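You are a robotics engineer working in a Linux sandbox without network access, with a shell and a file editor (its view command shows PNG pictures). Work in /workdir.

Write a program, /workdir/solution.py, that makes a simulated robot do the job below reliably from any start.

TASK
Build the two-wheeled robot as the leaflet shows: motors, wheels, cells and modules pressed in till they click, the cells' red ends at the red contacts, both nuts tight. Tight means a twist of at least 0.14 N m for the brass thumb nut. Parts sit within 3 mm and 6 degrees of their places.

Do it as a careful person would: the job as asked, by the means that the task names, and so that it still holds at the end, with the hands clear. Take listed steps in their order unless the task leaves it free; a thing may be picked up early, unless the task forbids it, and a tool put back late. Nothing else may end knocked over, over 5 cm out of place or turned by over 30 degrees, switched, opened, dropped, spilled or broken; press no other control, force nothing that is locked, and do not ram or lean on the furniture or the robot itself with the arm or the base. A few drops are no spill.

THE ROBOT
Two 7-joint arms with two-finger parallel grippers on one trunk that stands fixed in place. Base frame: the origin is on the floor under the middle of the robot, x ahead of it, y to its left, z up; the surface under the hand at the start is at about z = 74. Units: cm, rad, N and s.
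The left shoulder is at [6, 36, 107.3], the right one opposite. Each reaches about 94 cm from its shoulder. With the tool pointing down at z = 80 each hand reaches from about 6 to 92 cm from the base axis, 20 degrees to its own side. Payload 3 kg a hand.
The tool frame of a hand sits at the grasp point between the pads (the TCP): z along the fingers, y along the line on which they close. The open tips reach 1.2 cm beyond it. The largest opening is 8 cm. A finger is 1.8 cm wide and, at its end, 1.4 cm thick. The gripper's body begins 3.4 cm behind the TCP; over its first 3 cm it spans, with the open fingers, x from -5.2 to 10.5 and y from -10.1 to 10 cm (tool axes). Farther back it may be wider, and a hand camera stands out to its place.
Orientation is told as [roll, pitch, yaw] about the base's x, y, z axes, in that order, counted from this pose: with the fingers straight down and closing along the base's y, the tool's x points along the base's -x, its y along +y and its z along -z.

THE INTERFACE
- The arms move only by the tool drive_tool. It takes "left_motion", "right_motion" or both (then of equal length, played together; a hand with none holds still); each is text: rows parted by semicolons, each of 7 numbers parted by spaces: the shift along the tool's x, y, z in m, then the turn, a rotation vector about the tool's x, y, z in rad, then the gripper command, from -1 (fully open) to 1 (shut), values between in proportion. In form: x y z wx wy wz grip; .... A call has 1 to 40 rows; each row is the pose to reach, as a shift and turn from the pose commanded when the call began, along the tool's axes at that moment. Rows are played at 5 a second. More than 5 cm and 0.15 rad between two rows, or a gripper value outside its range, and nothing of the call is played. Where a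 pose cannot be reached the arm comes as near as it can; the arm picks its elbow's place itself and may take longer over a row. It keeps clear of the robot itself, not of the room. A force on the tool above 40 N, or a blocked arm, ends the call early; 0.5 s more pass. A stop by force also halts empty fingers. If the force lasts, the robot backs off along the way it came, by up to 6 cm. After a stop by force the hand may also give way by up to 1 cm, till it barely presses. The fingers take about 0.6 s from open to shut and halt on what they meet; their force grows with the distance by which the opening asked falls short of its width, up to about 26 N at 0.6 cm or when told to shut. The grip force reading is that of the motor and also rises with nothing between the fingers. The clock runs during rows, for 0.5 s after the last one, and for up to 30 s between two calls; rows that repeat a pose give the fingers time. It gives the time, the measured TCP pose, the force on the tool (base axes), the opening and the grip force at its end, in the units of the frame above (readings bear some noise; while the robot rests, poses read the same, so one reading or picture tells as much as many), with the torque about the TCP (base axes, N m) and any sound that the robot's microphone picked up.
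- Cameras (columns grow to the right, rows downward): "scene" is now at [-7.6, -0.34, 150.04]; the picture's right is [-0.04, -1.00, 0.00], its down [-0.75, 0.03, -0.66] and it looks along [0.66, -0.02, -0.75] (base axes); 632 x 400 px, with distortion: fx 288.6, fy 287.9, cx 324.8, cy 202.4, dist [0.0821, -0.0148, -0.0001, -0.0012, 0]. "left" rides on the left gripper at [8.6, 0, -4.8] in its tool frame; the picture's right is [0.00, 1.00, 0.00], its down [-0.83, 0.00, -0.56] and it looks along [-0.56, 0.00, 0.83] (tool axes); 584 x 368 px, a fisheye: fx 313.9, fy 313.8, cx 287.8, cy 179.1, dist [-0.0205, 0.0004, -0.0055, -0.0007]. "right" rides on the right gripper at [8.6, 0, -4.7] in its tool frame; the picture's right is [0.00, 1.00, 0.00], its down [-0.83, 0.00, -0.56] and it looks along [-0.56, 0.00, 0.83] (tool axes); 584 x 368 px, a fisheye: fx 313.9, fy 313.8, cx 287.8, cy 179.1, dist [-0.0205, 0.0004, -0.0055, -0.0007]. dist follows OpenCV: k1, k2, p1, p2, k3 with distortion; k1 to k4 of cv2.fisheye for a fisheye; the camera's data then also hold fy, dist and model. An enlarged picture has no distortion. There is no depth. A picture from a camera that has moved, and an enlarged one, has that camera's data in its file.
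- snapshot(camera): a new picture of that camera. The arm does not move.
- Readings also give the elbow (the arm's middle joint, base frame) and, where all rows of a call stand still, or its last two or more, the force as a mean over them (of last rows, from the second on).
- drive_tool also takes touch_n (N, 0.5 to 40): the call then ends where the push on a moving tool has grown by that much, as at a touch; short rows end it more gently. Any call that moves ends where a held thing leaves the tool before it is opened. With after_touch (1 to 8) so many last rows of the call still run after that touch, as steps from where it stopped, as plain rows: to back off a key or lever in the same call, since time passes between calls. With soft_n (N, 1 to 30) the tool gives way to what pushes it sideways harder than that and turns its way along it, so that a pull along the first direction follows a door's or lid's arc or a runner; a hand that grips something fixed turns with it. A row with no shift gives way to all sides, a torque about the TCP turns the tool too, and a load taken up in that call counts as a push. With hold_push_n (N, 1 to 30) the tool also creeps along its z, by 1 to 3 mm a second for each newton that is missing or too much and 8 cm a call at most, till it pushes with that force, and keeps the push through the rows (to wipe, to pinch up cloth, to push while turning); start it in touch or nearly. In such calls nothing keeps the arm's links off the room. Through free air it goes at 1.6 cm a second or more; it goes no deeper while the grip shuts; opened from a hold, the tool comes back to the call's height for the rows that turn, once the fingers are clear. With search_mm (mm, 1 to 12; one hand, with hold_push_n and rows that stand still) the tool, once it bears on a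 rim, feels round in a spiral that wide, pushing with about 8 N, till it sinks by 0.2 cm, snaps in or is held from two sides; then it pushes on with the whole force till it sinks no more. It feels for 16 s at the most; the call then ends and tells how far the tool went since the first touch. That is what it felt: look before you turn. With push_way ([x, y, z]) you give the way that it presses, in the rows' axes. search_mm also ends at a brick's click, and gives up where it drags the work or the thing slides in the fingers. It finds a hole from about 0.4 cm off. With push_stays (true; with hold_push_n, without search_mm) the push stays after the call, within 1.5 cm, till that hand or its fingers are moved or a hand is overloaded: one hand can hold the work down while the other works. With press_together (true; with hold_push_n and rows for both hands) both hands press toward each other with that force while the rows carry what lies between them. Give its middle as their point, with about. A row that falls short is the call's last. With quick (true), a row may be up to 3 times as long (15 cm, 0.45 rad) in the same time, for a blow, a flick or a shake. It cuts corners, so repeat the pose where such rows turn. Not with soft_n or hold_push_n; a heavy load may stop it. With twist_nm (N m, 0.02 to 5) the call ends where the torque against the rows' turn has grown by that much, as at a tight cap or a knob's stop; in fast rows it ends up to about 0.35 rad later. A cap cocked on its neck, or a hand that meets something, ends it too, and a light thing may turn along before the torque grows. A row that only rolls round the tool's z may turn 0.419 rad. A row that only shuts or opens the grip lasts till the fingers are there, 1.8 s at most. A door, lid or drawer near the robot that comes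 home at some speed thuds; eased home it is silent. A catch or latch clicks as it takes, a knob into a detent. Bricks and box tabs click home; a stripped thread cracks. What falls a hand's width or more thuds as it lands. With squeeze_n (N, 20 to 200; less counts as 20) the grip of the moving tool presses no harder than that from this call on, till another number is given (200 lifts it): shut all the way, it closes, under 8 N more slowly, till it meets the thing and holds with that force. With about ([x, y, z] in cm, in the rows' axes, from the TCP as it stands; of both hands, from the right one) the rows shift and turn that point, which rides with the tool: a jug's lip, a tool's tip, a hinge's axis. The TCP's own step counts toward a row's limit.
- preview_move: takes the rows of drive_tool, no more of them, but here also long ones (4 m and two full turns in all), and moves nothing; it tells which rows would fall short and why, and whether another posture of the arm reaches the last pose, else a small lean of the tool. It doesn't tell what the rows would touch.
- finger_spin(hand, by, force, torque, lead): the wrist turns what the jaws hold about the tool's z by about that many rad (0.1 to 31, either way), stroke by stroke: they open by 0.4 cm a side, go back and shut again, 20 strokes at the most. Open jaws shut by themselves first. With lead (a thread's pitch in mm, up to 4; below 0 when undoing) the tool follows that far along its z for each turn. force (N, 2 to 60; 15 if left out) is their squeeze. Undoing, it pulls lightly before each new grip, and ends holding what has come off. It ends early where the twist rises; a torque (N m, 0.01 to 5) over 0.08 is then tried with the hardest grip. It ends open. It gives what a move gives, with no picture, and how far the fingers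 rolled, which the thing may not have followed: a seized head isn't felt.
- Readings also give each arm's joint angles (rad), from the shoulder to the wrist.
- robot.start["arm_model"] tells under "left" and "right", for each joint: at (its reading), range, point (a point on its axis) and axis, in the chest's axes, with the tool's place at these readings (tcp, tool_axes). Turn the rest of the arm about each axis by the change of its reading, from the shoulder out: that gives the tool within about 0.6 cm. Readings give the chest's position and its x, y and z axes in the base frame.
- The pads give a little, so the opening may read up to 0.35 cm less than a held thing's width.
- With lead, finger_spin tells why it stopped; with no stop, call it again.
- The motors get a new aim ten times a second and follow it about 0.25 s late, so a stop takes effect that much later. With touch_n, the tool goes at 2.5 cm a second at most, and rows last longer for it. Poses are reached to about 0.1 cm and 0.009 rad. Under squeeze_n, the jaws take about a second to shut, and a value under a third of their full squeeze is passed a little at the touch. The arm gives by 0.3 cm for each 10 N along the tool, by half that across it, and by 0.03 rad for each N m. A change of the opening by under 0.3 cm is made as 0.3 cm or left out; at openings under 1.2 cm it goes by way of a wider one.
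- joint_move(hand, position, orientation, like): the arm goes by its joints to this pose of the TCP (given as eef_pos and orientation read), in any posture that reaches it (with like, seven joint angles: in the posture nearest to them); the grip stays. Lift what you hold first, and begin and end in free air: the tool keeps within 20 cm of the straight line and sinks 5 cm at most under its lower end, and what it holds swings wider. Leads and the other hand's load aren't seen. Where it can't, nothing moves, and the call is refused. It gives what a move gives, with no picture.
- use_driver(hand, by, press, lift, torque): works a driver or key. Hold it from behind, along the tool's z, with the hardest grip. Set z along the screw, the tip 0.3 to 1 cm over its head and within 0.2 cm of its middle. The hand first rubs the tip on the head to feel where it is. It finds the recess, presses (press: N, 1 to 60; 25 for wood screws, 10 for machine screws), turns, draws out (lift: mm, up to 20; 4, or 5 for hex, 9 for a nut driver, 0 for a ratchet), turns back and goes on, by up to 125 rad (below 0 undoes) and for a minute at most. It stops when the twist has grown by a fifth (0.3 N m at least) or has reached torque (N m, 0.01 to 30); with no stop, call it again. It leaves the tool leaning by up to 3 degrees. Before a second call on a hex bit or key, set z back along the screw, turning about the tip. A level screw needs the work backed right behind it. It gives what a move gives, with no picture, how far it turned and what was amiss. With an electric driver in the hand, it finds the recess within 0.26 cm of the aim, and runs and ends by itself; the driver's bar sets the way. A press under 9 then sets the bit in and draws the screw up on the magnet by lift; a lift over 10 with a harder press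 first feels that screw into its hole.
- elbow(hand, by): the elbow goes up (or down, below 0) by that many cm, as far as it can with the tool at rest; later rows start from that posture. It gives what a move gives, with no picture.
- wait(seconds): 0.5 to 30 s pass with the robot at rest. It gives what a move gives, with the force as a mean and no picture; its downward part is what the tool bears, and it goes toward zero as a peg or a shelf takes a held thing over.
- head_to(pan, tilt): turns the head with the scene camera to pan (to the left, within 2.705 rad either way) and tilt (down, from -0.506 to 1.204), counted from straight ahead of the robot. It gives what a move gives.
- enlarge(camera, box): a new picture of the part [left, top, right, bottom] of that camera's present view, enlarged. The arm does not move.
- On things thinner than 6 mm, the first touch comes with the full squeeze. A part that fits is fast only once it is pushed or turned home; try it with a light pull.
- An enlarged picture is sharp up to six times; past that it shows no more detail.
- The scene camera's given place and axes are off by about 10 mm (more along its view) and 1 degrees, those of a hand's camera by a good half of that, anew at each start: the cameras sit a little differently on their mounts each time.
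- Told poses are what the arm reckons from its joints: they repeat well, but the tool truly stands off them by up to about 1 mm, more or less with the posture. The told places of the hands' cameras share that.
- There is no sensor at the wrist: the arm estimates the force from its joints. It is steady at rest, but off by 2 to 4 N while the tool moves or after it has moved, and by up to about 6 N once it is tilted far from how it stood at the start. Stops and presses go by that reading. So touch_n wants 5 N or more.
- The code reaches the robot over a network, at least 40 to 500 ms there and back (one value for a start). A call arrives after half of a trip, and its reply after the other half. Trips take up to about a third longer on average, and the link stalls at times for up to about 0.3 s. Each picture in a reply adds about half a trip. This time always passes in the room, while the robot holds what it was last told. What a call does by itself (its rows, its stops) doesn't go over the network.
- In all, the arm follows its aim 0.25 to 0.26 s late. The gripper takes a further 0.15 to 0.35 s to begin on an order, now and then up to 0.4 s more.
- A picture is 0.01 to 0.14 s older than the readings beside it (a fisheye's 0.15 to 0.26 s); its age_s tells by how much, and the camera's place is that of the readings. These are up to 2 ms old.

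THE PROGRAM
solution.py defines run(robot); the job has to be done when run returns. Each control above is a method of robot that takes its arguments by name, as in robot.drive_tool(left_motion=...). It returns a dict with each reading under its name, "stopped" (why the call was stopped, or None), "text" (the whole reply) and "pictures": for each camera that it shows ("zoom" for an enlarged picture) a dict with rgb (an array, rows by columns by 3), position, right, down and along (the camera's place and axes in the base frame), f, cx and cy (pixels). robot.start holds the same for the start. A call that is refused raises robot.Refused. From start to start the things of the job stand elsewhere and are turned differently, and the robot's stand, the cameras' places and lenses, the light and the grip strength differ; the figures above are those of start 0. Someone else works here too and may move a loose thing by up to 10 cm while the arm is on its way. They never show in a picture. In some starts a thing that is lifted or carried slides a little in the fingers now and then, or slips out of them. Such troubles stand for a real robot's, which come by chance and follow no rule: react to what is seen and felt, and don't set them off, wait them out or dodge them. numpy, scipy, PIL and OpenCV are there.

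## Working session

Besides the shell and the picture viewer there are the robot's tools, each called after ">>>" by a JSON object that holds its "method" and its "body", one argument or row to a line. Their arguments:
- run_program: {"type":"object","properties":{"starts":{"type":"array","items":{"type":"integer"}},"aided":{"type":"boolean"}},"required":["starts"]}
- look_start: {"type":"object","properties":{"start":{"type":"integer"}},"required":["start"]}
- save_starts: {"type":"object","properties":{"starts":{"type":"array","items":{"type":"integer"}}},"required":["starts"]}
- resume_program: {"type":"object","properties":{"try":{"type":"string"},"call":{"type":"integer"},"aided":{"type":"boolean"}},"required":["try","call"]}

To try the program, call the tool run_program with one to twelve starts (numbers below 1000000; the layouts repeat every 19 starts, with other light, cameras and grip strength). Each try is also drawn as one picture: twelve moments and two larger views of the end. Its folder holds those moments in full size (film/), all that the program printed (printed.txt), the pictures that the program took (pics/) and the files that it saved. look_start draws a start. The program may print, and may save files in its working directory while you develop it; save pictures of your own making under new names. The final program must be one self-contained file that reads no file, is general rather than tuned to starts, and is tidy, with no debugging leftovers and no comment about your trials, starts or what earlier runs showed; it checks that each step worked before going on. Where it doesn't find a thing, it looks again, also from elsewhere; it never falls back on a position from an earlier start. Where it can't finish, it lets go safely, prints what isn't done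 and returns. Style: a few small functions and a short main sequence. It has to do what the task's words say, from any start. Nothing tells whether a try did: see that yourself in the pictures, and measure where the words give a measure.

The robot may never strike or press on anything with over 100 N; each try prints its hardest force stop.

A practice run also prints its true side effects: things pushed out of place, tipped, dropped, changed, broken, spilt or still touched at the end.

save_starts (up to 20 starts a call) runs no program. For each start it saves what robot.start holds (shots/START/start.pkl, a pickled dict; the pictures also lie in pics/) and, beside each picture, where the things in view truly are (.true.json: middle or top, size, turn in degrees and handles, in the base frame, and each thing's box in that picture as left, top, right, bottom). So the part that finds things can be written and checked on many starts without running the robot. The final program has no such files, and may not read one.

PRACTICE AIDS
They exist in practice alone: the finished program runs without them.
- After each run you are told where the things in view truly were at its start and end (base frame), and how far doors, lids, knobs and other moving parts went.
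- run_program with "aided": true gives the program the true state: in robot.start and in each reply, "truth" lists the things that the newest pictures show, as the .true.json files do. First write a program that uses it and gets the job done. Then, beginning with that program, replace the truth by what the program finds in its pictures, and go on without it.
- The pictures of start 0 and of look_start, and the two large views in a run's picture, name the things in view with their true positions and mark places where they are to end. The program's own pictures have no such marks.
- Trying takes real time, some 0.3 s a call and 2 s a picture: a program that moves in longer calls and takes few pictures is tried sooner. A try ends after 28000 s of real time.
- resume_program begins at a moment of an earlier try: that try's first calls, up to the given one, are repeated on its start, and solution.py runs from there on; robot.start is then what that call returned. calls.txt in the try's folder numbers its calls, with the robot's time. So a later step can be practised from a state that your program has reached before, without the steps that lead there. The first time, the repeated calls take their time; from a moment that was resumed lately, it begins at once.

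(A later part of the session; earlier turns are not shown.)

>>> {"method": "run_program", "body": {
  "starts": [38,39,48,49,50,51,52,53,54,55,56],
  "aided": true
}}

```text
start 38: the program ran to its end; ended at 1216 s after 515 calls; force stops 0; side effects: none; picture: runs/027_start38/film.png
truly, at the start (base frame, cm): tall spacer middle [81.4, 1.0, 75.4], turned 143.0 degrees; tall spacer middle [52.0, 11.5, 75.4], turned -16.0 degrees; carrier deck middle [77.7, -19.6, 75.5], turned -90.0 degrees; yellow drive motor middle [56.1, 17.9, 75.1], turned -102.0 degrees; drive wheel middle [71.5, 19.0, 77.0], turned 90.0 degrees; blue drive motor middle [47.5, -0.9, 75.1], turned -11.0 degrees; drive wheel middle [71.5, -11.0, 77.0], turned 90.0 degrees; long battery cell middle [46.4, 24.1, 74.9], turned -146.0 degrees; long battery cell middle [78.1, 35.3, 74.9], turned 161.0 degrees; brass thumb nut middle [75.6, 25.7, 74.8], turned -127.0 degrees; brass thumb nut middle [84.8, 35.8, 74.8], turned 134.0 degrees; buzzer module middle [64.4, -10.5, 74.9], turned -103.0 degrees; main controller module middle [50.8, -21.5, 74.6], turned 14.0 degrees; motor driver module middle [58.3, -24.6, 75.0], turned -61.0 degrees; screen module middle [63.9, -21.7, 74.6], turned -90.0 degrees; distance sensor middle [79.7, -10.7, 74.8], turned -103.0 degrees
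truly, at the end (base frame, cm): tall spacer middle [67.3, 4.0, 78.5], turned 47.0 degrees; tall spacer middle [61.6, 4.0, 78.5], turned -94.0 degrees; carrier deck middle [64.3, 4.0, 80.4], turned -90.0 degrees; yellow drive motor middle [64.6, 7.4, 78.2], turned -90.0 degrees; drive wheel middle [62.5, 9.5, 78.2], turned 4.0 degrees; blue drive motor middle [64.6, 0.6, 78.2], turned -90.0 degrees; drive wheel middle [62.5, -1.6, 78.2], turned 179.0 degrees; long battery cell middle [69.7, 4.0, 78.0], turned -90.0 degrees; long battery cell middle [72.8, 4.0, 78.0], turned -89.0 degrees; brass thumb nut middle [61.6, 4.0, 80.9], turned -134.0 degrees; brass thumb nut middle [67.4, 4.0, 80.9], turned 131.0 degrees; buzzer module middle [61.0, 0.8, 81.0], turned -89.0 degrees; main controller module middle [64.4, 4.0, 80.8], turned -90.0 degrees; motor driver module middle [68.7, 7.0, 81.1], turned -90.0 degrees; screen module middle [68.7, 1.2, 80.8], turned -90.0 degrees; distance sensor middle [59.2, 4.0, 81.6], turned -90.0 degrees
[153 287s] cell: it slipped out of the fingers

start 39: the program ran to its end; ended at 1531 s after 744 calls; force stops 0; side effects: none; picture: runs/027_start39/film.png
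truly, at the start (base frame, cm): tall spacer middle [42.9, 23.2, 75.4], turned 43.0 degrees; tall spacer middle [76.2, 0.3, 75.4], turned -68.0 degrees; carrier deck middle [70.5, -26.8, 75.7], turned -84.0 degrees; yellow drive motor middle [49.3, 12.1, 75.1], turned 50.0 degrees; drive wheel middle [66.5, 14.0, 77.0], turned 90.0 degrees; blue drive motor middle [40.3, -7.0, 75.1], turned 69.0 degrees; drive wheel middle [66.5, -16.0, 77.0], turned 90.0 degrees; long battery cell middle [39.9, 11.9, 74.9], turned 2.0 degrees; long battery cell middle [57.3, 23.5, 75.2], turned -90.0 degrees; brass thumb nut middle [73.5, 8.8, 74.8], turned -177.0 degrees; brass thumb nut middle [61.6, 26.1, 74.8], turned -156.0 degrees; buzzer module middle [77.9, -4.5, 74.9], turned -45.0 degrees; main controller module middle [60.3, -41.3, 74.6], turned 28.0 degrees; motor driver module middle [51.5, -32.4, 75.0], turned -118.0 degrees; screen module middle [47.4, -8.7, 74.6], turned 104.0 degrees; distance sensor middle [58.7, 15.0, 74.8], turned -29.0 degrees
truly, at the end (base frame, cm): tall spacer middle [56.6, -0.9, 78.5], turned -39.0 degrees; tall spacer middle [68.1, 6.8, 74.7], turned -128.0 degrees; carrier deck middle [70.5, -26.8, 75.7], turned -84.0 degrees; yellow drive motor middle [59.6, 2.4, 78.2], turned -90.0 degrees; drive wheel middle [57.5, 4.6, 78.2], turned 1.0 degrees; blue drive motor middle [59.6, -4.4, 78.2], turned -90.0 degrees; drive wheel middle [57.5, -6.5, 78.2], turned 1.0 degrees; long battery cell middle [64.7, -1.0, 78.0], turned -90.0 degrees; long battery cell middle [67.8, -1.0, 78.0], turned -90.0 degrees; brass thumb nut middle [73.5, 8.8, 74.8], turned -177.0 degrees; brass thumb nut middle [61.6, 26.1, 74.8], turned -156.0 degrees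; buzzer module middle [77.9, -4.5, 74.9], turned -45.0 degrees; main controller module middle [60.3, -41.3, 74.6], turned 28.0 degrees; motor driver module middle [51.5, -32.4, 75.0], turned -118.0 degrees; screen module middle [47.4, -8.7, 74.6], turned 104.0 degrees; distance sensor middle [58.7, 15.0, 74.8], turned -29.0 degrees
[253 463s] spacer: it slipped out of the fingers
[263 480s] spacer: no hand finds room to take it
[292 549s] spacer: no hand finds room to take it
[320 611s] spacer: no hand finds room to take it
[348 674s] spacer: no hand finds room to take it
[376 737s] spacer: no hand finds room to take it
[404 797s] spacer: no hand finds room to take it
[432 858s] spacer: no hand finds room to take it
[460 917s] spacer: no hand finds room to take it
[488 976s] spacer: no hand finds room to take it
[516 1035s] spacer: no hand finds room to take it
[544 1093s] spacer: no hand finds room to take it
[572 1152s] spacer: no hand finds room to take it
[601 1213s] spacer: no hand finds room to take it
[629 1272s] spacer: no hand finds room to take it
[657 1334s] spacer: no hand finds room to take it
[685 1395s] spacer: no hand finds room to take it
[713 1456s] spacer: no hand finds room to take it
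[741 1515s] spacer: no hand finds room to take it
[741 1515s] Stopped: the spacer could not be mounted. Not done: spacer, deck, nut, nut, screen, driver, buzzer, sensor, controller.

start 48: the program ran to its end; ended at 1388 s after 593 calls; force stops 0; side effects: none; picture: runs/027_start48/film.png
truly, at the start (base frame, cm): tall spacer middle [79.6, 15.2, 75.4], turned -10.0 degrees; tall spacer middle [53.5, 9.8, 75.4], turned -109.0 degrees; carrier deck middle [72.9, -30.0, 75.5], turned -91.0 degrees; yellow drive motor middle [43.2, -6.8, 75.1], turned -131.0 degrees; drive wheel middle [66.5, 9.0, 77.0], turned 90.0 degrees; blue drive motor middle [58.8, -13.9, 75.1], turned 78.0 degrees; drive wheel middle [66.5, -21.0, 77.0], turned 90.0 degrees; long battery cell middle [52.7, 18.5, 75.2], turned -90.0 degrees; long battery cell middle [57.3, 18.5, 75.2], turned -90.0 degrees; brass thumb nut middle [61.3, 23.8, 74.8], turned 58.0 degrees; brass thumb nut middle [70.8, 24.5, 74.8], turned -93.0 degrees; buzzer module middle [81.2, -15.8, 74.9], turned -19.0 degrees; main controller module middle [39.0, -22.0, 74.6], turned 169.0 degrees; motor driver module middle [59.7, -35.9, 75.0], turned 168.0 degrees; screen module middle [59.0, -25.5, 74.6], turned -74.0 degrees; distance sensor middle [42.6, -13.7, 74.8], turned -173.0 degrees
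truly, at the end (base frame, cm): tall spacer middle [56.5, -5.9, 78.5], turned -82.0 degrees; tall spacer middle [62.3, -6.0, 78.5], turned -173.0 degrees; carrier deck middle [59.4, -6.0, 80.4], turned -91.0 degrees; yellow drive motor middle [59.6, -2.6, 78.2], turned -90.0 degrees; drive wheel middle [57.5, -0.4, 78.2], turned 179.0 degrees; blue drive motor middle [59.6, -9.4, 78.2], turned -90.0 degrees; drive wheel middle [57.5, -11.5, 78.2], turned 178.0 degrees; long battery cell middle [64.7, -6.0, 78.0], turned -89.0 degrees; long battery cell middle [67.8, -6.0, 78.0], turned -90.0 degrees; brass thumb nut middle [62.4, -6.0, 80.9], turned 44.0 degrees; brass thumb nut middle [56.6, -6.0, 80.9], turned -102.0 degrees; buzzer module middle [56.1, -9.1, 81.0], turned -91.0 degrees; main controller module middle [59.5, -6.0, 80.8], turned -91.0 degrees; motor driver module middle [63.8, -3.0, 81.1], turned -91.0 degrees; screen module middle [63.8, -8.8, 80.8], turned -91.0 degrees; distance sensor middle [54.2, -5.9, 81.6], turned -91.0 degrees
[114 282s] blue motor: it is not where it was

start 49: the program crashed; ended at 780 s after 346 calls; force stops 0; side effects: none; picture: runs/027_start49/film.png
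truly, at the start (base frame, cm): tall spacer middle [76.7, 29.4, 75.4], turned -33.0 degrees; tall spacer middle [42.3, 9.3, 75.4], turned -169.0 degrees; carrier deck middle [70.7, -26.7, 75.7], turned -88.0 degrees; yellow drive motor middle [52.4, 11.1, 75.1], turned 165.0 degrees; drive wheel middle [66.5, 14.0, 77.0], turned 90.0 degrees; blue drive motor middle [47.8, -0.5, 75.1], turned 147.0 degrees; drive wheel middle [66.5, -16.0, 77.0], turned 90.0 degrees; long battery cell middle [39.6, 17.6, 74.9], turned 18.0 degrees; long battery cell middle [45.1, 33.5, 74.9], turned 152.0 degrees; brass thumb nut middle [82.2, 24.7, 74.8], turned 108.0 degrees; brass thumb nut middle [68.7, 29.5, 74.8], turned -12.0 degrees; buzzer module middle [65.2, 6.3, 74.9], turned -168.0 degrees; main controller module middle [50.4, -27.5, 74.6], turned 19.0 degrees; motor driver module middle [51.2, -15.5, 75.0], turned 120.0 degrees; screen module middle [60.0, -17.3, 74.6], turned 32.0 degrees; distance sensor middle [30.3, -24.6, 74.8], turned 110.0 degrees
truly, at the end (base frame, cm): tall spacer middle [56.5, -0.9, 78.5], turned -107.0 degrees; tall spacer middle [42.3, 9.3, 75.4], turned -169.0 degrees; carrier deck middle [70.7, -26.7, 75.7], turned -88.0 degrees; yellow drive motor middle [59.6, 2.4, 78.2], turned -90.0 degrees; drive wheel middle [57.4, 4.6, 78.2], turned 5.0 degrees; blue drive motor middle [59.6, -4.4, 78.2], turned -90.0 degrees; drive wheel middle [57.5, -6.5, 78.2], turned 6.0 degrees; long battery cell middle [67.8, -1.0, 78.0], turned -90.0 degrees; long battery cell middle [64.7, -1.0, 78.0], turned -90.0 degrees; brass thumb nut middle [82.2, 24.7, 74.8], turned 108.0 degrees; brass thumb nut middle [68.7, 29.5, 74.8], turned -12.0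 degrees; buzzer module middle [65.2, 6.3, 74.9], turned -168.0 degrees; main controller module middle [50.4, -27.5, 74.6], turned 19.0 degrees; motor driver module middle [51.2, -15.5, 75.0], turned 120.0 degrees; screen module middle [60.0, -17.3, 74.6], turned 32.0 degrees; distance sensor middle [30.3, -24.6, 74.8], turned 110.0 degrees
[237 437s] spacer: it is not where it was
Traceback (most recent call last):
  File "solution.py", line 1843, in run
    try: _run(R[0])
         ~~~~^^^^^^
  File "solution.py", line 1730, in run
    do_step(bench, *remaining[0])
    ~~~~~~~^^^^^^^^^^^^^^^^^^^^^^
  File "solution.py", line 1807, in do_step
    try: _do_step(bench,kind,goal)
         ~~~~~~~~^^^^^^^^^^^^^^^^^
  File "solution.py", line 1708, in do_step
    if troubled and recover(bench, plan, kind, goal):
                    ~~~~~~~^^^^^^^^^^^^^^^^^^^^^^^^^
  File "solution.py", line 1696, in recover
    find_again(bench, part)
    ~~~~~~~~~~^^^^^^^^^^^^^
  File "solution.py", line 1396, in find_again
    hunt(bench, part.kind, part.middle)
    ~~~~^^^^^^^^^^^^^^^^^^^^^^^^^^^^^^^
  File "solution.py", line 1391, in hunt
    bench.add(kind in bench.missing() and inspect(bench, kind, carry(suspect.pose, SHAPES[kind].middle)))
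                                          ~~~~~~~^^^^^^^^^^^^^^^^^^^^^^^^^^^^^^^^^^^^^^^^^^^^^^^^^^^^^^^
  File "solution.py", line 1365, in inspect
    return evidences and fallen(evidences, kind, point, bench.things())
                         ~~~~~~^^^^^^^^^^^^^^^^^^^^^^^^^^^^^^^^^^^^^^^^
  File "solution.py", line 1235, in fallen
    LOG(best or max(found, key=merit), -1)
    ~~~^^^^^^^^^^^^^^^^^^^^^^^^^^^^^^^^^^^
  File "solution.py", line 1755, in LOG
    m=carry(f.pose,SHAPES[f.kind].middle); NOTE('   FALLEN',f.kind,m,'up',f.pose[2,:3],f'yaw {np.degrees(yaw_of(f.pose)):.0f} seen {f.seen:.2f} q {f.score/SHAPES[f.kind].radius**2:.2f}',TRUTH(f.kind,m)); return
                                                                                                                                                                                          ~~~~~^^^^^^^^^^
  File "solution.py", line 1750, in TRUTH
    c=[(carry(inv(B[0].working.frame),t['centre']),t) for t in th if TNAME[kind] in t['name']]
                  ^^^^^^^^^^^^^^^^^^
AttributeError: 'NoneType' object has no attribute 'frame'

start 50: the program ran to its end; ended at 1445 s after 592 calls; force stops 0; side effects: none; picture: runs/027_start50/film.png
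truly, at the start (base frame, cm): tall spacer middle [51.4, 14.2, 75.4], turned 180.0 degrees; tall spacer middle [71.6, 2.6, 75.4], turned 166.0 degrees; carrier deck middle [75.0, -33.7, 75.7], turned -84.0 degrees; yellow drive motor middle [49.0, -7.7, 75.1], turned -163.0 degrees; drive wheel middle [71.5, 9.0, 77.0], turned 90.0 degrees; blue drive motor middle [53.4, -24.1, 75.1], turned 123.0 degrees; drive wheel middle [71.5, -21.0, 77.0], turned 90.0 degrees; long battery cell middle [46.0, 21.0, 74.9], turned 22.0 degrees; long battery cell middle [64.3, 10.1, 74.9], turned -131.0 degrees; brass thumb nut middle [82.3, 9.2, 74.8], turned -40.0 degrees; brass thumb nut middle [74.5, 15.4, 74.8], turned -113.0 degrees; buzzer module middle [83.1, -8.3, 74.9], turned -21.0 degrees; main controller module middle [41.6, -36.1, 74.6], turned -30.0 degrees; motor driver module middle [62.4, -35.4, 75.0], turned 10.0 degrees; screen module middle [73.3, -14.3, 74.6], turned -83.0 degrees; distance sensor middle [61.0, -16.7, 74.8], turned 147.0 degrees
truly, at the end (base frame, cm): tall spacer middle [61.6, -5.9, 78.5], turned 125.0 degrees; tall spacer middle [67.3, -6.0, 78.5], turned -158.0 degrees; carrier deck middle [64.4, -6.0, 80.4], turned -91.0 degrees; yellow drive motor middle [64.6, -2.6, 78.2], turned -90.0 degrees; drive wheel middle [62.5, -0.4, 78.2], turned 4.0 degrees; blue drive motor middle [64.6, -9.4, 78.2], turned -90.0 degrees; drive wheel middle [62.5, -11.5, 78.2], turned 18.0 degrees; long battery cell middle [69.7, -6.0, 78.0], turned -90.0 degrees; long battery cell middle [72.8, -6.0, 78.0], turned -90.0 degrees; brass thumb nut middle [67.4, -6.0, 80.9], turned -41.0 degrees; brass thumb nut middle [61.6, -6.0, 80.9], turned -123.0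 degrees; buzzer module middle [61.0, -9.1, 81.0], turned -91.0 degrees; main controller module middle [64.5, -6.0, 80.8], turned -91.0 degrees; motor driver module middle [68.8, -3.0, 81.1], turned -91.0 degrees; screen module middle [68.7, -8.8, 80.8], turned -91.0 degrees; distance sensor middle [59.2, -5.9, 81.6], turned -91.0 degrees
[54 121s] yellow motor: it slipped out of the fingers
[301 608s] deck: it slipped out of the fingers

start 51: the program ran to its end; ended at 1292 s after 578 calls; force stops 0; side effects: none; picture: runs/027_start51/film.png
truly, at the start (base frame, cm): tall spacer middle [71.7, 19.9, 75.4], turned 143.0 degrees; tall spacer middle [72.2, 8.7, 75.4], turned -14.0 degrees; carrier deck middle [75.0, -27.1, 75.7], turned -78.0 degrees; yellow drive motor middle [54.0, 8.1, 75.1], turned -127.0 degrees; drive wheel middle [71.5, 14.0, 77.0], turned 90.0 degrees; blue drive motor middle [63.3, -12.5, 75.1], turned -128.0 degrees; drive wheel middle [71.5, -16.0, 77.0], turned 90.0 degrees; long battery cell middle [57.7, 23.5, 75.2], turned -90.0 degrees; long battery cell middle [71.4, 24.1, 74.9], turned -6.0 degrees; brass thumb nut middle [78.4, 17.4, 74.8], turned -62.0 degrees; brass thumb nut middle [82.8, 25.1, 74.8], turned -81.0 degrees; buzzer module middle [77.1, -8.7, 74.9], turned 54.0 degrees; main controller module middle [47.7, -30.7, 74.6], turned 1.0 degrees; motor driver module middle [58.5, -19.1, 75.0], turned 76.0 degrees; screen module middle [54.6, -12.3, 74.6], turned 142.0 degrees; distance sensor middle [47.8, -12.7, 74.8], turned -35.0 degrees
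truly, at the end (base frame, cm): tall spacer middle [61.6, -1.0, 78.5], turned 72.0 degrees; tall spacer middle [67.3, -1.1, 78.5], turned -93.0 degrees; carrier deck middle [64.3, -1.1, 80.4], turned -90.0 degrees; yellow drive motor middle [64.6, 2.4, 78.2], turned -90.0 degrees; drive wheel middle [62.4, 4.5, 78.2], turned 1.0 degrees; blue drive motor middle [64.6, -4.4, 78.2], turned -90.0 degrees; drive wheel middle [62.5, -6.6, 78.2], turned 2.0 degrees; long battery cell middle [72.8, -1.0, 78.0], turned -90.0 degrees; long battery cell middle [69.7, -1.0, 78.0], turned -90.0 degrees; brass thumb nut middle [67.4, -1.0, 80.9], turned -65.0 degrees; brass thumb nut middle [61.6, -1.0, 80.9], turned -89.0 degrees; buzzer module middle [61.0, -4.3, 81.0], turned -89.0 degrees; main controller module middle [64.4, -1.1, 80.8], turned -90.0 degrees; motor driver module middle [68.7, 1.9, 81.1], turned -90.0 degrees; screen module middle [68.7, -3.9, 80.8], turned -90.0 degrees; distance sensor middle [59.1, -1.1, 81.6], turned -90.0 degrees
[78 154s] blue motor: it is not where it was

start 52: the program ran to its end; ended at 1375 s after 607 calls; force stops 0; side effects: none; picture: runs/027_start52/film.png
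truly, at the start (base frame, cm): tall spacer middle [47.6, 4.0, 75.4], turned -139.0 degrees; tall spacer middle [38.4, 27.0, 75.4], turned -143.0 degrees; carrier deck middle [72.1, -20.6, 75.5], turned -89.0 degrees; yellow drive motor middle [51.6, 15.7, 75.1], turned 64.0 degrees; drive wheel middle [71.5, 19.0, 77.0], turned 90.0 degrees; blue drive motor middle [51.5, -7.8, 75.1], turned -58.0 degrees; drive wheel middle [71.5, -11.0, 77.0], turned 90.0 degrees; long battery cell middle [41.3, 21.9, 74.9], turned 18.0 degrees; long battery cell middle [79.0, 14.7, 74.9], turned -4.0 degrees; brass thumb nut middle [80.3, 8.5, 74.8], turned -85.0 degrees; brass thumb nut middle [68.4, 24.7, 74.8], turned -119.0 degrees; buzzer module middle [82.2, 0.5, 74.9], turned 51.0 degrees; main controller module middle [57.3, -26.7, 74.6], turned 148.0 degrees; motor driver module middle [66.0, -29.1, 75.0], turned -161.0 degrees; screen module middle [51.2, -15.1, 74.6], turned -165.0 degrees; distance sensor middle [84.0, -30.2, 74.8], turned 100.0 degrees
truly, at the end (base frame, cm): tall spacer middle [61.5, 4.0, 78.5], turned -67.0 degrees; tall spacer middle [67.4, 4.0, 78.5], turned -58.0 degrees; carrier deck middle [64.3, 4.0, 80.4], turned -90.0 degrees; yellow drive motor middle [64.6, 7.4, 78.2], turned -90.0 degrees; drive wheel middle [62.5, 9.5, 78.2], turned 2.0 degrees; blue drive motor middle [64.6, 0.6, 78.2], turned -90.0 degrees; drive wheel middle [62.5, -1.6, 78.2], turned 178.0 degrees; long battery cell middle [69.7, 4.0, 78.0], turned -90.0 degrees; long battery cell middle [72.8, 4.0, 78.0], turned -90.0 degrees; brass thumb nut middle [67.4, 4.0, 80.9], turned 69.0 degrees; brass thumb nut middle [61.6, 4.0, 80.9], turned -132.0 degrees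; buzzer module middle [61.0, 0.8, 81.0], turned -90.0 degrees; main controller module middle [64.4, 4.0, 80.8], turned -90.0 degrees; motor driver module middle [68.7, 7.0, 81.1], turned -90.0 degrees; screen module middle [68.7, 1.2, 80.8], turned -91.0 degrees; distance sensor middle [59.2, 4.0, 81.6], turned -90.0 degrees

start 53: the program ran to its end; ended at 1158 s after 501 calls; force stops 0; side effects: none; picture: runs/027_start53/film.png
truly, at the start (base frame, cm): tall spacer middle [51.3, -21.2, 75.4], turned 108.0 degrees; tall spacer middle [78.1, -14.2, 75.4], turned 58.0 degrees; carrier deck middle [74.5, -36.6, 75.7], turned -92.0 degrees; yellow drive motor middle [51.4, -0.3, 75.1], turned -171.0 degrees; drive wheel middle [71.5, 4.0, 77.0], turned 90.0 degrees; blue drive motor middle [48.1, -26.3, 75.1], turned -66.0 degrees; drive wheel middle [71.5, -26.0, 77.0], turned 90.0 degrees; long battery cell middle [45.6, 14.6, 74.9], turned 176.0 degrees; long battery cell middle [63.2, 5.0, 74.9], turned -165.0 degrees; brass thumb nut middle [74.4, -1.7, 74.8], turned 46.0 degrees; brass thumb nut middle [73.3, 17.5, 74.8], turned -83.0 degrees; buzzer module middle [80.8, -19.9, 74.9], turned -25.0 degrees; main controller module middle [48.1, -34.4, 74.6], turned 22.0 degrees; motor driver module middle [50.1, -49.1, 75.0], turned 63.0 degrees; screen module middle [60.8, -26.4, 74.6], turned -67.0 degrees; distance sensor middle [57.7, -19.5, 74.8], turned -6.0 degrees
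truly, at the end (base frame, cm): tall spacer middle [61.7, -11.0, 78.5], turned -170.0 degrees; tall spacer middle [67.3, -11.0, 78.5], turned 131.0 degrees; carrier deck middle [64.4, -11.0, 80.4], turned -90.0 degrees; yellow drive motor middle [64.6, -7.6, 78.2], turned -90.0 degrees; drive wheel middle [62.5, -5.5, 78.2], turned 4.0 degrees; blue drive motor middle [64.6, -14.4, 78.2], turned -90.0 degrees; drive wheel middle [62.5, -16.6, 78.2], turned 58.0 degrees; long battery cell middle [69.7, -11.0, 78.0], turned -90.0 degrees; long battery cell middle [72.8, -11.0, 78.0], turned -90.0 degrees; brass thumb nut middle [67.4, -11.0, 80.9], turned 133.0 degrees; brass thumb nut middle [61.6, -11.0, 80.9], turned -94.0 degrees; buzzer module middle [61.1, -14.2, 81.0], turned -90.0 degrees; main controller module middle [64.5, -11.0, 80.8], turned -90.0 degrees; motor driver module middle [68.8, -8.0, 81.1], turned -90.0 degrees; screen module middle [68.8, -13.8, 80.8], turned -90.0 degrees; distance sensor middle [59.2, -11.0, 81.6], turned -90.0 degrees

start 54: the program ran to its end; ended at 1362 s after 549 calls; force stops 0; side effects: none; picture: runs/027_start54/film.png
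truly, at the start (base frame, cm): tall spacer middle [78.1, -16.0, 75.4], turned -60.0 degrees; tall spacer middle [53.1, 5.0, 75.4], turned 137.0 degrees; carrier deck middle [76.1, -31.0, 75.4], turned -83.0 degrees; yellow drive motor middle [45.5, 5.6, 75.1], turned 132.0 degrees; drive wheel middle [71.5, 14.0, 77.0], turned 90.0 degrees; blue drive motor middle [50.6, -10.1, 75.1], turned -9.0 degrees; drive wheel middle [71.5, -16.0, 77.0], turned 90.0 degrees; long battery cell middle [51.8, 22.9, 74.9], turned -101.0 degrees; long battery cell middle [59.0, 15.1, 74.9], turned 24.0 degrees; brass thumb nut middle [81.5, 17.3, 74.8], turned -174.0 degrees; brass thumb nut middle [74.2, 7.9, 74.8], turned 30.0 degrees; buzzer module middle [81.5, -6.8, 74.9], turned 47.0 degrees; main controller module middle [47.8, -23.3, 74.6], turned 56.0 degrees; motor driver module middle [64.0, -31.7, 75.0], turned 171.0 degrees; screen module middle [62.8, -18.9, 74.6], turned 138.0 degrees; distance sensor middle [59.4, -10.8, 74.8], turned -128.0 degrees
truly, at the end (base frame, cm): tall spacer middle [67.3, -1.0, 78.5], turned 16.0 degrees; tall spacer middle [61.5, -0.9, 78.5], turned 82.0 degrees; carrier deck middle [64.3, -1.0, 80.4], turned -90.0 degrees; yellow drive motor middle [64.6, 2.4, 78.2], turned -90.0 degrees; drive wheel middle [62.5, 4.6, 78.2], turned 1.0 degrees; blue drive motor middle [64.6, -4.4, 78.2], turned -90.0 degrees; drive wheel middle [62.5, -6.5, 78.2], turned 179.0 degrees; long battery cell middle [69.7, -1.0, 78.0], turned -90.0 degrees; long battery cell middle [72.8, -1.0, 78.0], turned -90.0 degrees; brass thumb nut middle [61.6, -1.0, 80.9], turned 176.0 degrees; brass thumb nut middle [67.4, -1.0, 80.9], turned 146.0 degrees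; buzzer module middle [61.0, -4.2, 81.0], turned -90.0 degrees; main controller module middle [64.4, -1.0, 80.8], turned -90.0 degrees; motor driver module middle [68.7, 2.0, 81.1], turned -90.0 degrees; screen module middle [68.7, -3.8, 80.8], turned -91.0 degrees; distance sensor middle [59.1, -1.0, 81.6], turned -90.0 degrees

start 55: the program ran to its end; ended at 1329 s after 558 calls; force stops 0; side effects: none; picture: runs/027_start55/film.png
truly, at the start (base frame, cm): tall spacer middle [45.6, 23.1, 75.4], turned -132.0 degrees; tall spacer middle [76.3, 41.3, 75.4], turned -107.0 degrees; carrier deck middle [71.0, -15.9, 75.7], turned -90.0 degrees; yellow drive motor middle [57.6, 20.9, 75.1], turned -136.0 degrees; drive wheel middle [66.5, 24.0, 77.0], turned 90.0 degrees; blue drive motor middle [53.0, -1.7, 75.1], turned 35.0 degrees; drive wheel middle [66.5, -6.0, 77.0], turned 90.0 degrees; long battery cell middle [52.7, 33.5, 75.2], turned -90.0 degrees; long battery cell middle [56.6, 41.9, 74.9], turned 169.0 degrees; brass thumb nut middle [78.1, 23.7, 74.8], turned 115.0 degrees; brass thumb nut middle [72.2, 30.8, 74.8], turned -32.0 degrees; buzzer module middle [71.7, 0.5, 74.9], turned -113.0 degrees; main controller module middle [38.5, -11.6, 74.6], turned 92.0 degrees; motor driver module middle [55.7, -17.7, 75.0], turned 49.0 degrees; screen module middle [47.3, -11.1, 74.6], turned -99.0 degrees; distance sensor middle [47.0, 14.5, 74.8], turned 75.0 degrees
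truly, at the end (base frame, cm): tall spacer middle [62.5, 8.9, 78.5], turned 140.0 degrees; tall spacer middle [56.7, 9.0, 78.5], turned 167.0 degrees; carrier deck middle [59.4, 9.0, 80.4], turned -90.0 degrees; yellow drive motor middle [59.6, 12.4, 78.2], turned -90.0 degrees; drive wheel middle [57.5, 14.5, 78.2], turned 2.0 degrees; blue drive motor middle [59.6, 5.6, 78.2], turned -90.0 degrees; drive wheel middle [57.5, 3.4, 78.2], turned 3.0 degrees; long battery cell middle [67.8, 9.0, 78.0], turned -90.0 degrees; long battery cell middle [64.7, 9.0, 78.0], turned -91.0 degrees; brass thumb nut middle [62.4, 9.0, 80.9], turned 101.0 degrees; brass thumb nut middle [56.6, 9.0, 80.9], turned -49.0 degrees; buzzer module middle [56.1, 5.8, 81.0], turned -90.0 degrees; main controller module middle [59.5, 9.0, 80.8], turned -90.0 degrees; motor driver module middle [63.8, 12.0, 81.1], turned -90.0 degrees; screen module middle [63.8, 6.2, 80.8], turned -90.0 degrees; distance sensor middle [54.3, 9.0, 81.6], turned -90.0 degrees

start 56: the program ran to its end; ended at 1601 s after 603 calls; force stops 0; side effects: none; picture: runs/027_start56/film.png
truly, at the start (base frame, cm): tall spacer middle [66.9, 17.9, 75.4], turned -68.0 degrees; tall spacer middle [72.0, 31.0, 75.4], turned -3.0 degrees; carrier deck middle [71.3, -20.7, 75.5], turned -67.0 degrees; yellow drive motor middle [52.1, 20.3, 75.1], turned -132.0 degrees; drive wheel middle [66.5, 24.0, 77.0], turned 90.0 degrees; blue drive motor middle [53.9, -7.0, 75.1], turned 68.0 degrees; drive wheel middle [66.5, -6.0, 77.0], turned 90.0 degrees; long battery cell middle [42.3, 23.0, 74.9], turned -173.0 degrees; long battery cell middle [57.3, 33.5, 75.2], turned -90.0 degrees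; brass thumb nut middle [75.3, 22.1, 74.8], turned 68.0 degrees; brass thumb nut middle [66.0, 42.2, 74.8], turned -23.0 degrees; buzzer module middle [65.7, -0.2, 74.9], turned -109.0 degrees; main controller module middle [54.5, -32.7, 74.6], turned -72.0 degrees; motor driver module middle [46.6, -9.6, 75.0], turned -116.0 degrees; screen module middle [58.8, -15.7, 74.6], turned 25.0 degrees; distance sensor middle [81.9, -12.9, 74.8], turned 88.0 degrees
truly, at the end (base frame, cm): tall spacer middle [62.4, 8.9, 78.5], turned -44.0 degrees; tall spacer middle [56.5, 9.0, 78.5], turned -84.0 degrees; carrier deck middle [59.4, 9.0, 80.4], turned -90.0 degrees; yellow drive motor middle [59.6, 12.4, 78.2], turned -90.0 degrees; drive wheel middle [57.5, 14.5, 78.2], turned 177.0 degrees; blue drive motor middle [59.6, 5.6, 78.2], turned -90.0 degrees; drive wheel middle [57.5, 3.4, 78.2], turned 1.0 degrees; long battery cell middle [64.7, 9.0, 78.0], turned -90.0 degrees; long battery cell middle [67.8, 9.0, 78.0], turned -90.0 degrees; brass thumb nut middle [62.4, 9.0, 80.9], turned 53.0 degrees; brass thumb nut middle [56.6, 9.0, 80.9], turned -27.0 degrees; buzzer module middle [56.1, 5.8, 81.0], turned -90.0 degrees; main controller module middle [59.5, 9.0, 80.8], turned -90.0 degrees; motor driver module middle [63.8, 12.0, 81.1], turned -91.0 degrees; screen module middle [63.8, 6.2, 80.8], turned -90.0 degrees; distance sensor middle [54.2, 9.0, 81.6], turned -91.0 degrees
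[507 1353s] sensor: it is not where it was
```

```bash
cd /workdir && cat dev/sh.sh && grep -n "STEP 7" runs/027_start39/log.txt && awk '/STEP 7/,0' runs/027_start39/log.txt | head -30 | cut -c1-230; echo; awk '/STEP 7/,0' runs/027_start49/log.txt | head -40 | cut -c1-230
```

```text
# sh.sh RUN START from to [regex]: compact log between calls
awk -v a=$3 -v b=$4 '{n=substr($1,2)+0; if(n>=a&&n<=b) print}' /workdir/runs/0$1_start$2/log.txt | grep -E "${5:-DROP|FALLEN|plan |PRINT|sight|SLID}" | sed -e 's/  */ /g; s/-0\. /0 /g; s/yellow motor/YM/; s/blue motor/BM/; s/ [0-9]*s\]/]/; s/gap 0.6 //; s/ work.*//; s/\[ /[/g' | cut -c1-${6:-140}
98:[243 445s] STEP 7 spacer at call 243
[243 445s] STEP 7 spacer at call 243
[243 445s] plan spacer [14.68  1.33 -1.63] [ 0. -0.  1.] gc 0.0 left cost 1.0 direct w 1.4 gap 0.6 leans 0 0
[245 452s]   sight spacer [ 0.11 -0.02 -0.04  0.08 -0.75 -4.06] 0.7
[245 452s] plan spacer [14.77  1.31 -1.67] [0.01 0.   1.  ] gc 0.0 left cost 0.9 direct w 1.4 gap 0.6 leans 1 0
[247 455s]   sight spacer [ 0.   -0.04  0.   -0.01  0.11 -3.24] 0.69
[253 463s]       {} pos [76.26, 0.32, 85.85] F [-1.5, 0.8, -1.4] w 0.0 | stopped in row 4 (left hand): the held thing left the tool; the commanded pose is now the measured one | 
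[253 463s] PRINT spacer: it slipped out of the fingers
[263 480s]    FALLEN spacer [ 6.68  7.75 -2.32] up [-0.77 -0.64 -0.02] yaw -129 seen 0.59 q 1.03 truth [ 6.63  7.8  -2.43] tilt 90 yaw -128.0
[263 480s] PRINT spacer: no hand finds room to take it
[267 500s]    cand sensor [-2.68 15.99 -2.33] up 0.00 seen 0.78 q 3.88 whole 1.00
[267 500s]    cand nut [12.1   9.77 -2.24] up 1.00 seen 0.74 q 3.79 whole 1.00
[267 500s]    alt buzzer [(44, 5.9, 0.74), (-161, 5.5, 0.6), (-137, 5.5, 0.64), (-110, 5.5, 0.58)]
[267 500s]    cand buzzer [16.45 -3.5  -2.13] up 1.00 seen 0.74 q 2.41 whole 1.00
[267 500s]    cand nut [ 0.17 27.06 -2.24] up 1.00 seen 0.74 q 0.70 whole 0.32
[269 506s]    cand nut [ 0.23 27.07 -2.24] up 1.00 seen 0.59 q 2.87 whole 1.00
[273 512s]    cand screen [-14.03  -7.34  -2.42] up 1.00 seen 0.50 q 1.84 whole 0.72
[275 518s]      joint_move {'hand': 'left', 'position': [52, 48, 102], 'orientation': [0, 0, 0]} pos [51.97, 47.97, 101.98] F [-0.7, -0.8, 0.3] w 7.98 |  | 
[277 521s]    cand screen [-13.97  -7.75  -2.42] up 1.00 seen 0.66 q 3.32 whole 1.00
[279 525s]    cand controller [ -0.88 -40.4   -2.4 ] up 1.00 seen 0.76 q 1.89 whole 1.00
[279 525s]    cand driver [ -9.75 -31.55  -2.06] up 1.00 seen 0.62 q 1.95 whole 1.00
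[281 528s]    cand deck [  9.27 -25.79  -1.45] up 1.00 seen 0.64 q 3.49 whole 1.00
[281 528s]    cand spacer [ -2.28 -39.64  -1.63] up 1.00 seen 0.40 q 0.28 whole 0.14
[292 549s]    FALLEN spacer [ 6.67  7.76 -2.34] up [-0.92 -0.38 -0.01] yaw -130 seen 0.58 q 1.06 truth [ 6.63  7.8  -2.43] tilt 90 yaw -128.0
[292 549s] PRINT spacer: no hand finds room to take it
[296 565s]    cand sensor [-2.72 16.01 -2.33] up 0.00 seen 0.78 q 3.93 whole 1.00
[296 565s]    cand nut [12.05  9.78 -2.24] up 1.00 seen 0.75 q 3.78 whole 1.00
[296 565s]    alt buzzer [(51, 5.9, 0.74), (-179, 5.6, 0.65), (127, 5.6, 0.68), (-64, 5.5, 0.63)]
[296 565s]    cand buzzer [16.4  -3.47 -2.13] up 1.00 seen 0.74 q 2.43 whole 1.00
[296 565s]    cand spacer [ 5.88  8.34 -1.63] up 1.00 seen 0.36 q 0.82 whole 1.00
[296 565s]    cand nut [ 0.12 27.07 -2.24] up 1.00 seen 0.73 q 0.70 whole 0.32

[235 431s] STEP 7 spacer at call 235
[235 431s] plan spacer [-19.17  10.2   -1.63] [-0. -0.  1.] gc 0.0 left cost 0.1 direct w 1.4 gap 0.6 leans 0 0
[237 437s]   sight spacer [0. 0. 0. 0. 0. 0.] 0.09
[237 437s] PRINT spacer: it is not where it was
[247 455s]    FALLEN spacer [-18.64  10.92  -3.31] up [ 0.4  -0.89 -0.24] yaw 166 seen 0.28 q 1.35 truth [-19.16  10.39  -1.75] tilt 0 yaw -169.0
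[255 482s]    FALLEN spacer [-18.65  10.92  -3.36] up [-0.45  0.85 -0.27] yaw -12 seen 0.28 q 1.31 truth [-19.16  10.39  -1.75] tilt 0 yaw -169.0
[261 502s]    FALLEN spacer [-4.1   5.56 -0.46] up [-0.97  0.12 -0.23] yaw -19 seen 0.00 q -0.33 truth [-4.93  0.22  1.35] tilt 0 yaw -107.0
[269 521s]    FALLEN spacer [-18.69  10.97  -3.14] up [-0.87 -0.39 -0.29] yaw 128 seen 0.28 q 1.28 truth [-19.16  10.39  -1.75] tilt 0 yaw -169.0
[277 544s]    FALLEN spacer [-40.83   0.55  -3.46] up [0.69 0.71 0.14] yaw 4 seen 0.16 q 2.03 truth [-19.16  10.39  -1.75] tilt 0 yaw -169.0
[283 561s]    FALLEN spacer [-40.04  -7.78  -4.11] up [-0.65  0.74  0.18] yaw 82 seen 0.15 q 1.85 truth [-19.16  10.39  -1.75] tilt 0 yaw -169.0
[285 575s]      joint_move {'hand': 'left', 'position': [52, 48, 102], 'orientation': [0, 0, 0]} pos [52.05, 47.99, 101.98] F [0.0, -0.2, -0.2] w 7.96 |  | 
[295 604s]    FALLEN spacer [-42.02   9.29  -0.44] up [-0.79  0.32  0.52] yaw -9 seen 0.16 q 1.68 truth [-19.11  10.2   -1.69] tilt 0 yaw -169.0
[302 628s]    FALLEN spacer [-18.62  10.94  -3.38] up [ 0.98 -0.12 -0.15] yaw -151 seen 0.28 q 1.31 truth [-19.16  10.39  -1.75] tilt 0 yaw -169.0
[315 660s]    FALLEN spacer [-31.16 -21.02  -3.04] up [ 0.87 -0.49 -0.  ] yaw -69 seen 0.24 q 0.63 truth [-19.11  10.2   -1.69] tilt 0 yaw -169.0
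[321 678s]    FALLEN spacer [-13.69 -27.51  -2.44] up [-0.89 -0.45  0.05] yaw 170 seen 0.18 q 0.22 truth [-4.9   0.01  1.41] tilt 0 yaw -107.0
[326 699s]       {} pos [28.97, 30.65, 101.69] F [-0.6, -0.7, 0.9] w 8.0 |  | right hand out of reach, approached as far as the arm can: row 20 (row 20: the arm would meet the other arm; short by 2.2 cm and 0.0 rad)
[328 710s]       {} pos [28.41, 25.5, 102.07] F [-0.3, 0.1, 0.9] w 8.0 |  | right hand out of reach, approached as far as the arm can: row 19 (row 19: the arm would meet the other arm; short by 3.1 cm and 0.0 rad)
[330 719s]       {} pos [27.67, 23.76, 102.09] F [-1.1, 0.7, 1.2] w 8.0 |  | right hand out of reach, approached as far as the arm can: row 18 (row 18: the arm would meet the other arm; short by 0.6 cm and 0.0 rad)
[332 729s]       {} pos [26.55, 22.78, 101.68] F [-0.5, 0.0, 0.5] w 8.0 |  | right hand out of reach, approached as far as the arm can: row 19 (row 19: the arm would meet the other arm; short by 2.2 cm and 0.017 rad)
[334 738s]       {} pos [30.88, 27.39, 101.86] F [0.5, 0.1, 0.5] w 8.0 |  | right hand out of reach, approached as far as the arm can: row 20 (row 20: the arm would meet the other arm; short by 4.4 cm and 0.07 rad)
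[336 748s]      joint_move {'hand': 'right', 'position': [52, -48, 102], 'orientation': [0, 0, 0]} pos [52.04, -48.0, 102.01] F [-0.4, -0.3, 0.8] w 8.0 |  | 
[339 759s]       {} pos [28.78, 33.38, 86.83] F [-0.5, -0.8, 0.2] w 8.0 |  | right hand out of reach, approached as far as the arm can: row 15 (row 15: the arm would meet the other arm; short by 0.1 cm and 0.07 rad)
[340 759s]       {} pos [28.79, 33.37, 87.06] F [-0.3, -0.2, 0.1] w 8.0 |  | right hand out of reach, approached as far as the arm can: row 1 (row 1: the arm would meet the other arm; short by 3.6 cm and 0.0 rad)
[341 760s]       {} pos [28.78, 33.38, 87.07] F [-0.3, -0.2, 0.1] w 8.0 |  | right hand out of reach, approached as far as the arm can: row 1 (row 1: the arm would meet the other arm; short by 1.9 cm and 0.0 rad)
[343 765s]      joint_move {'hand': 'right', 'position': [52, -48, 102], 'orientation': [0, 0, 0]} pos [51.98, -47.97, 101.99] F [0.2, 0.1, 0.4] w 8.0 |  | 
[344 771s]       {} pos [28.73, 32.54, 101.86] F [0.4, -0.5, 0.5] w 8.0 |  | right hand out of reach, approached as far as the arm can: row 21 (row 21: the arm would meet the other arm; short by 3.0 cm and 0.035 rad)
[346 780s]      joint_move {'hand': 'right', 'position': [52, -48, 102], 'orientation': [0, 0, 0]} pos [52.03, -48.01, 101.97] F [-0.5, -0.1, 1.3] w 8.0 |  | 
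[346 780s] Traceback (most recent call last):
  File "solution.py", line 1843, in run
    try: _run(R[0])
         ~~~~^^^^^^
  File "solution.py", line 1730, in run
    do_step(bench, *remaining[0])
    ~~~~~~~^^^^^^^^^^^^^^^^^^^^^^
  File "solution.py", line 1807, in do_step
    try: _do_step(bench,kind,goal)
         ~~~~~~~~^^^^^^^^^^^^^^^^^
  File "solution.py", line 1708, in do_step
    if troubled and recover(bench, plan, kind, goal):
                    ~~~~~~~^^^^^^^^^^^^^^^^^^^^^^^^^
```

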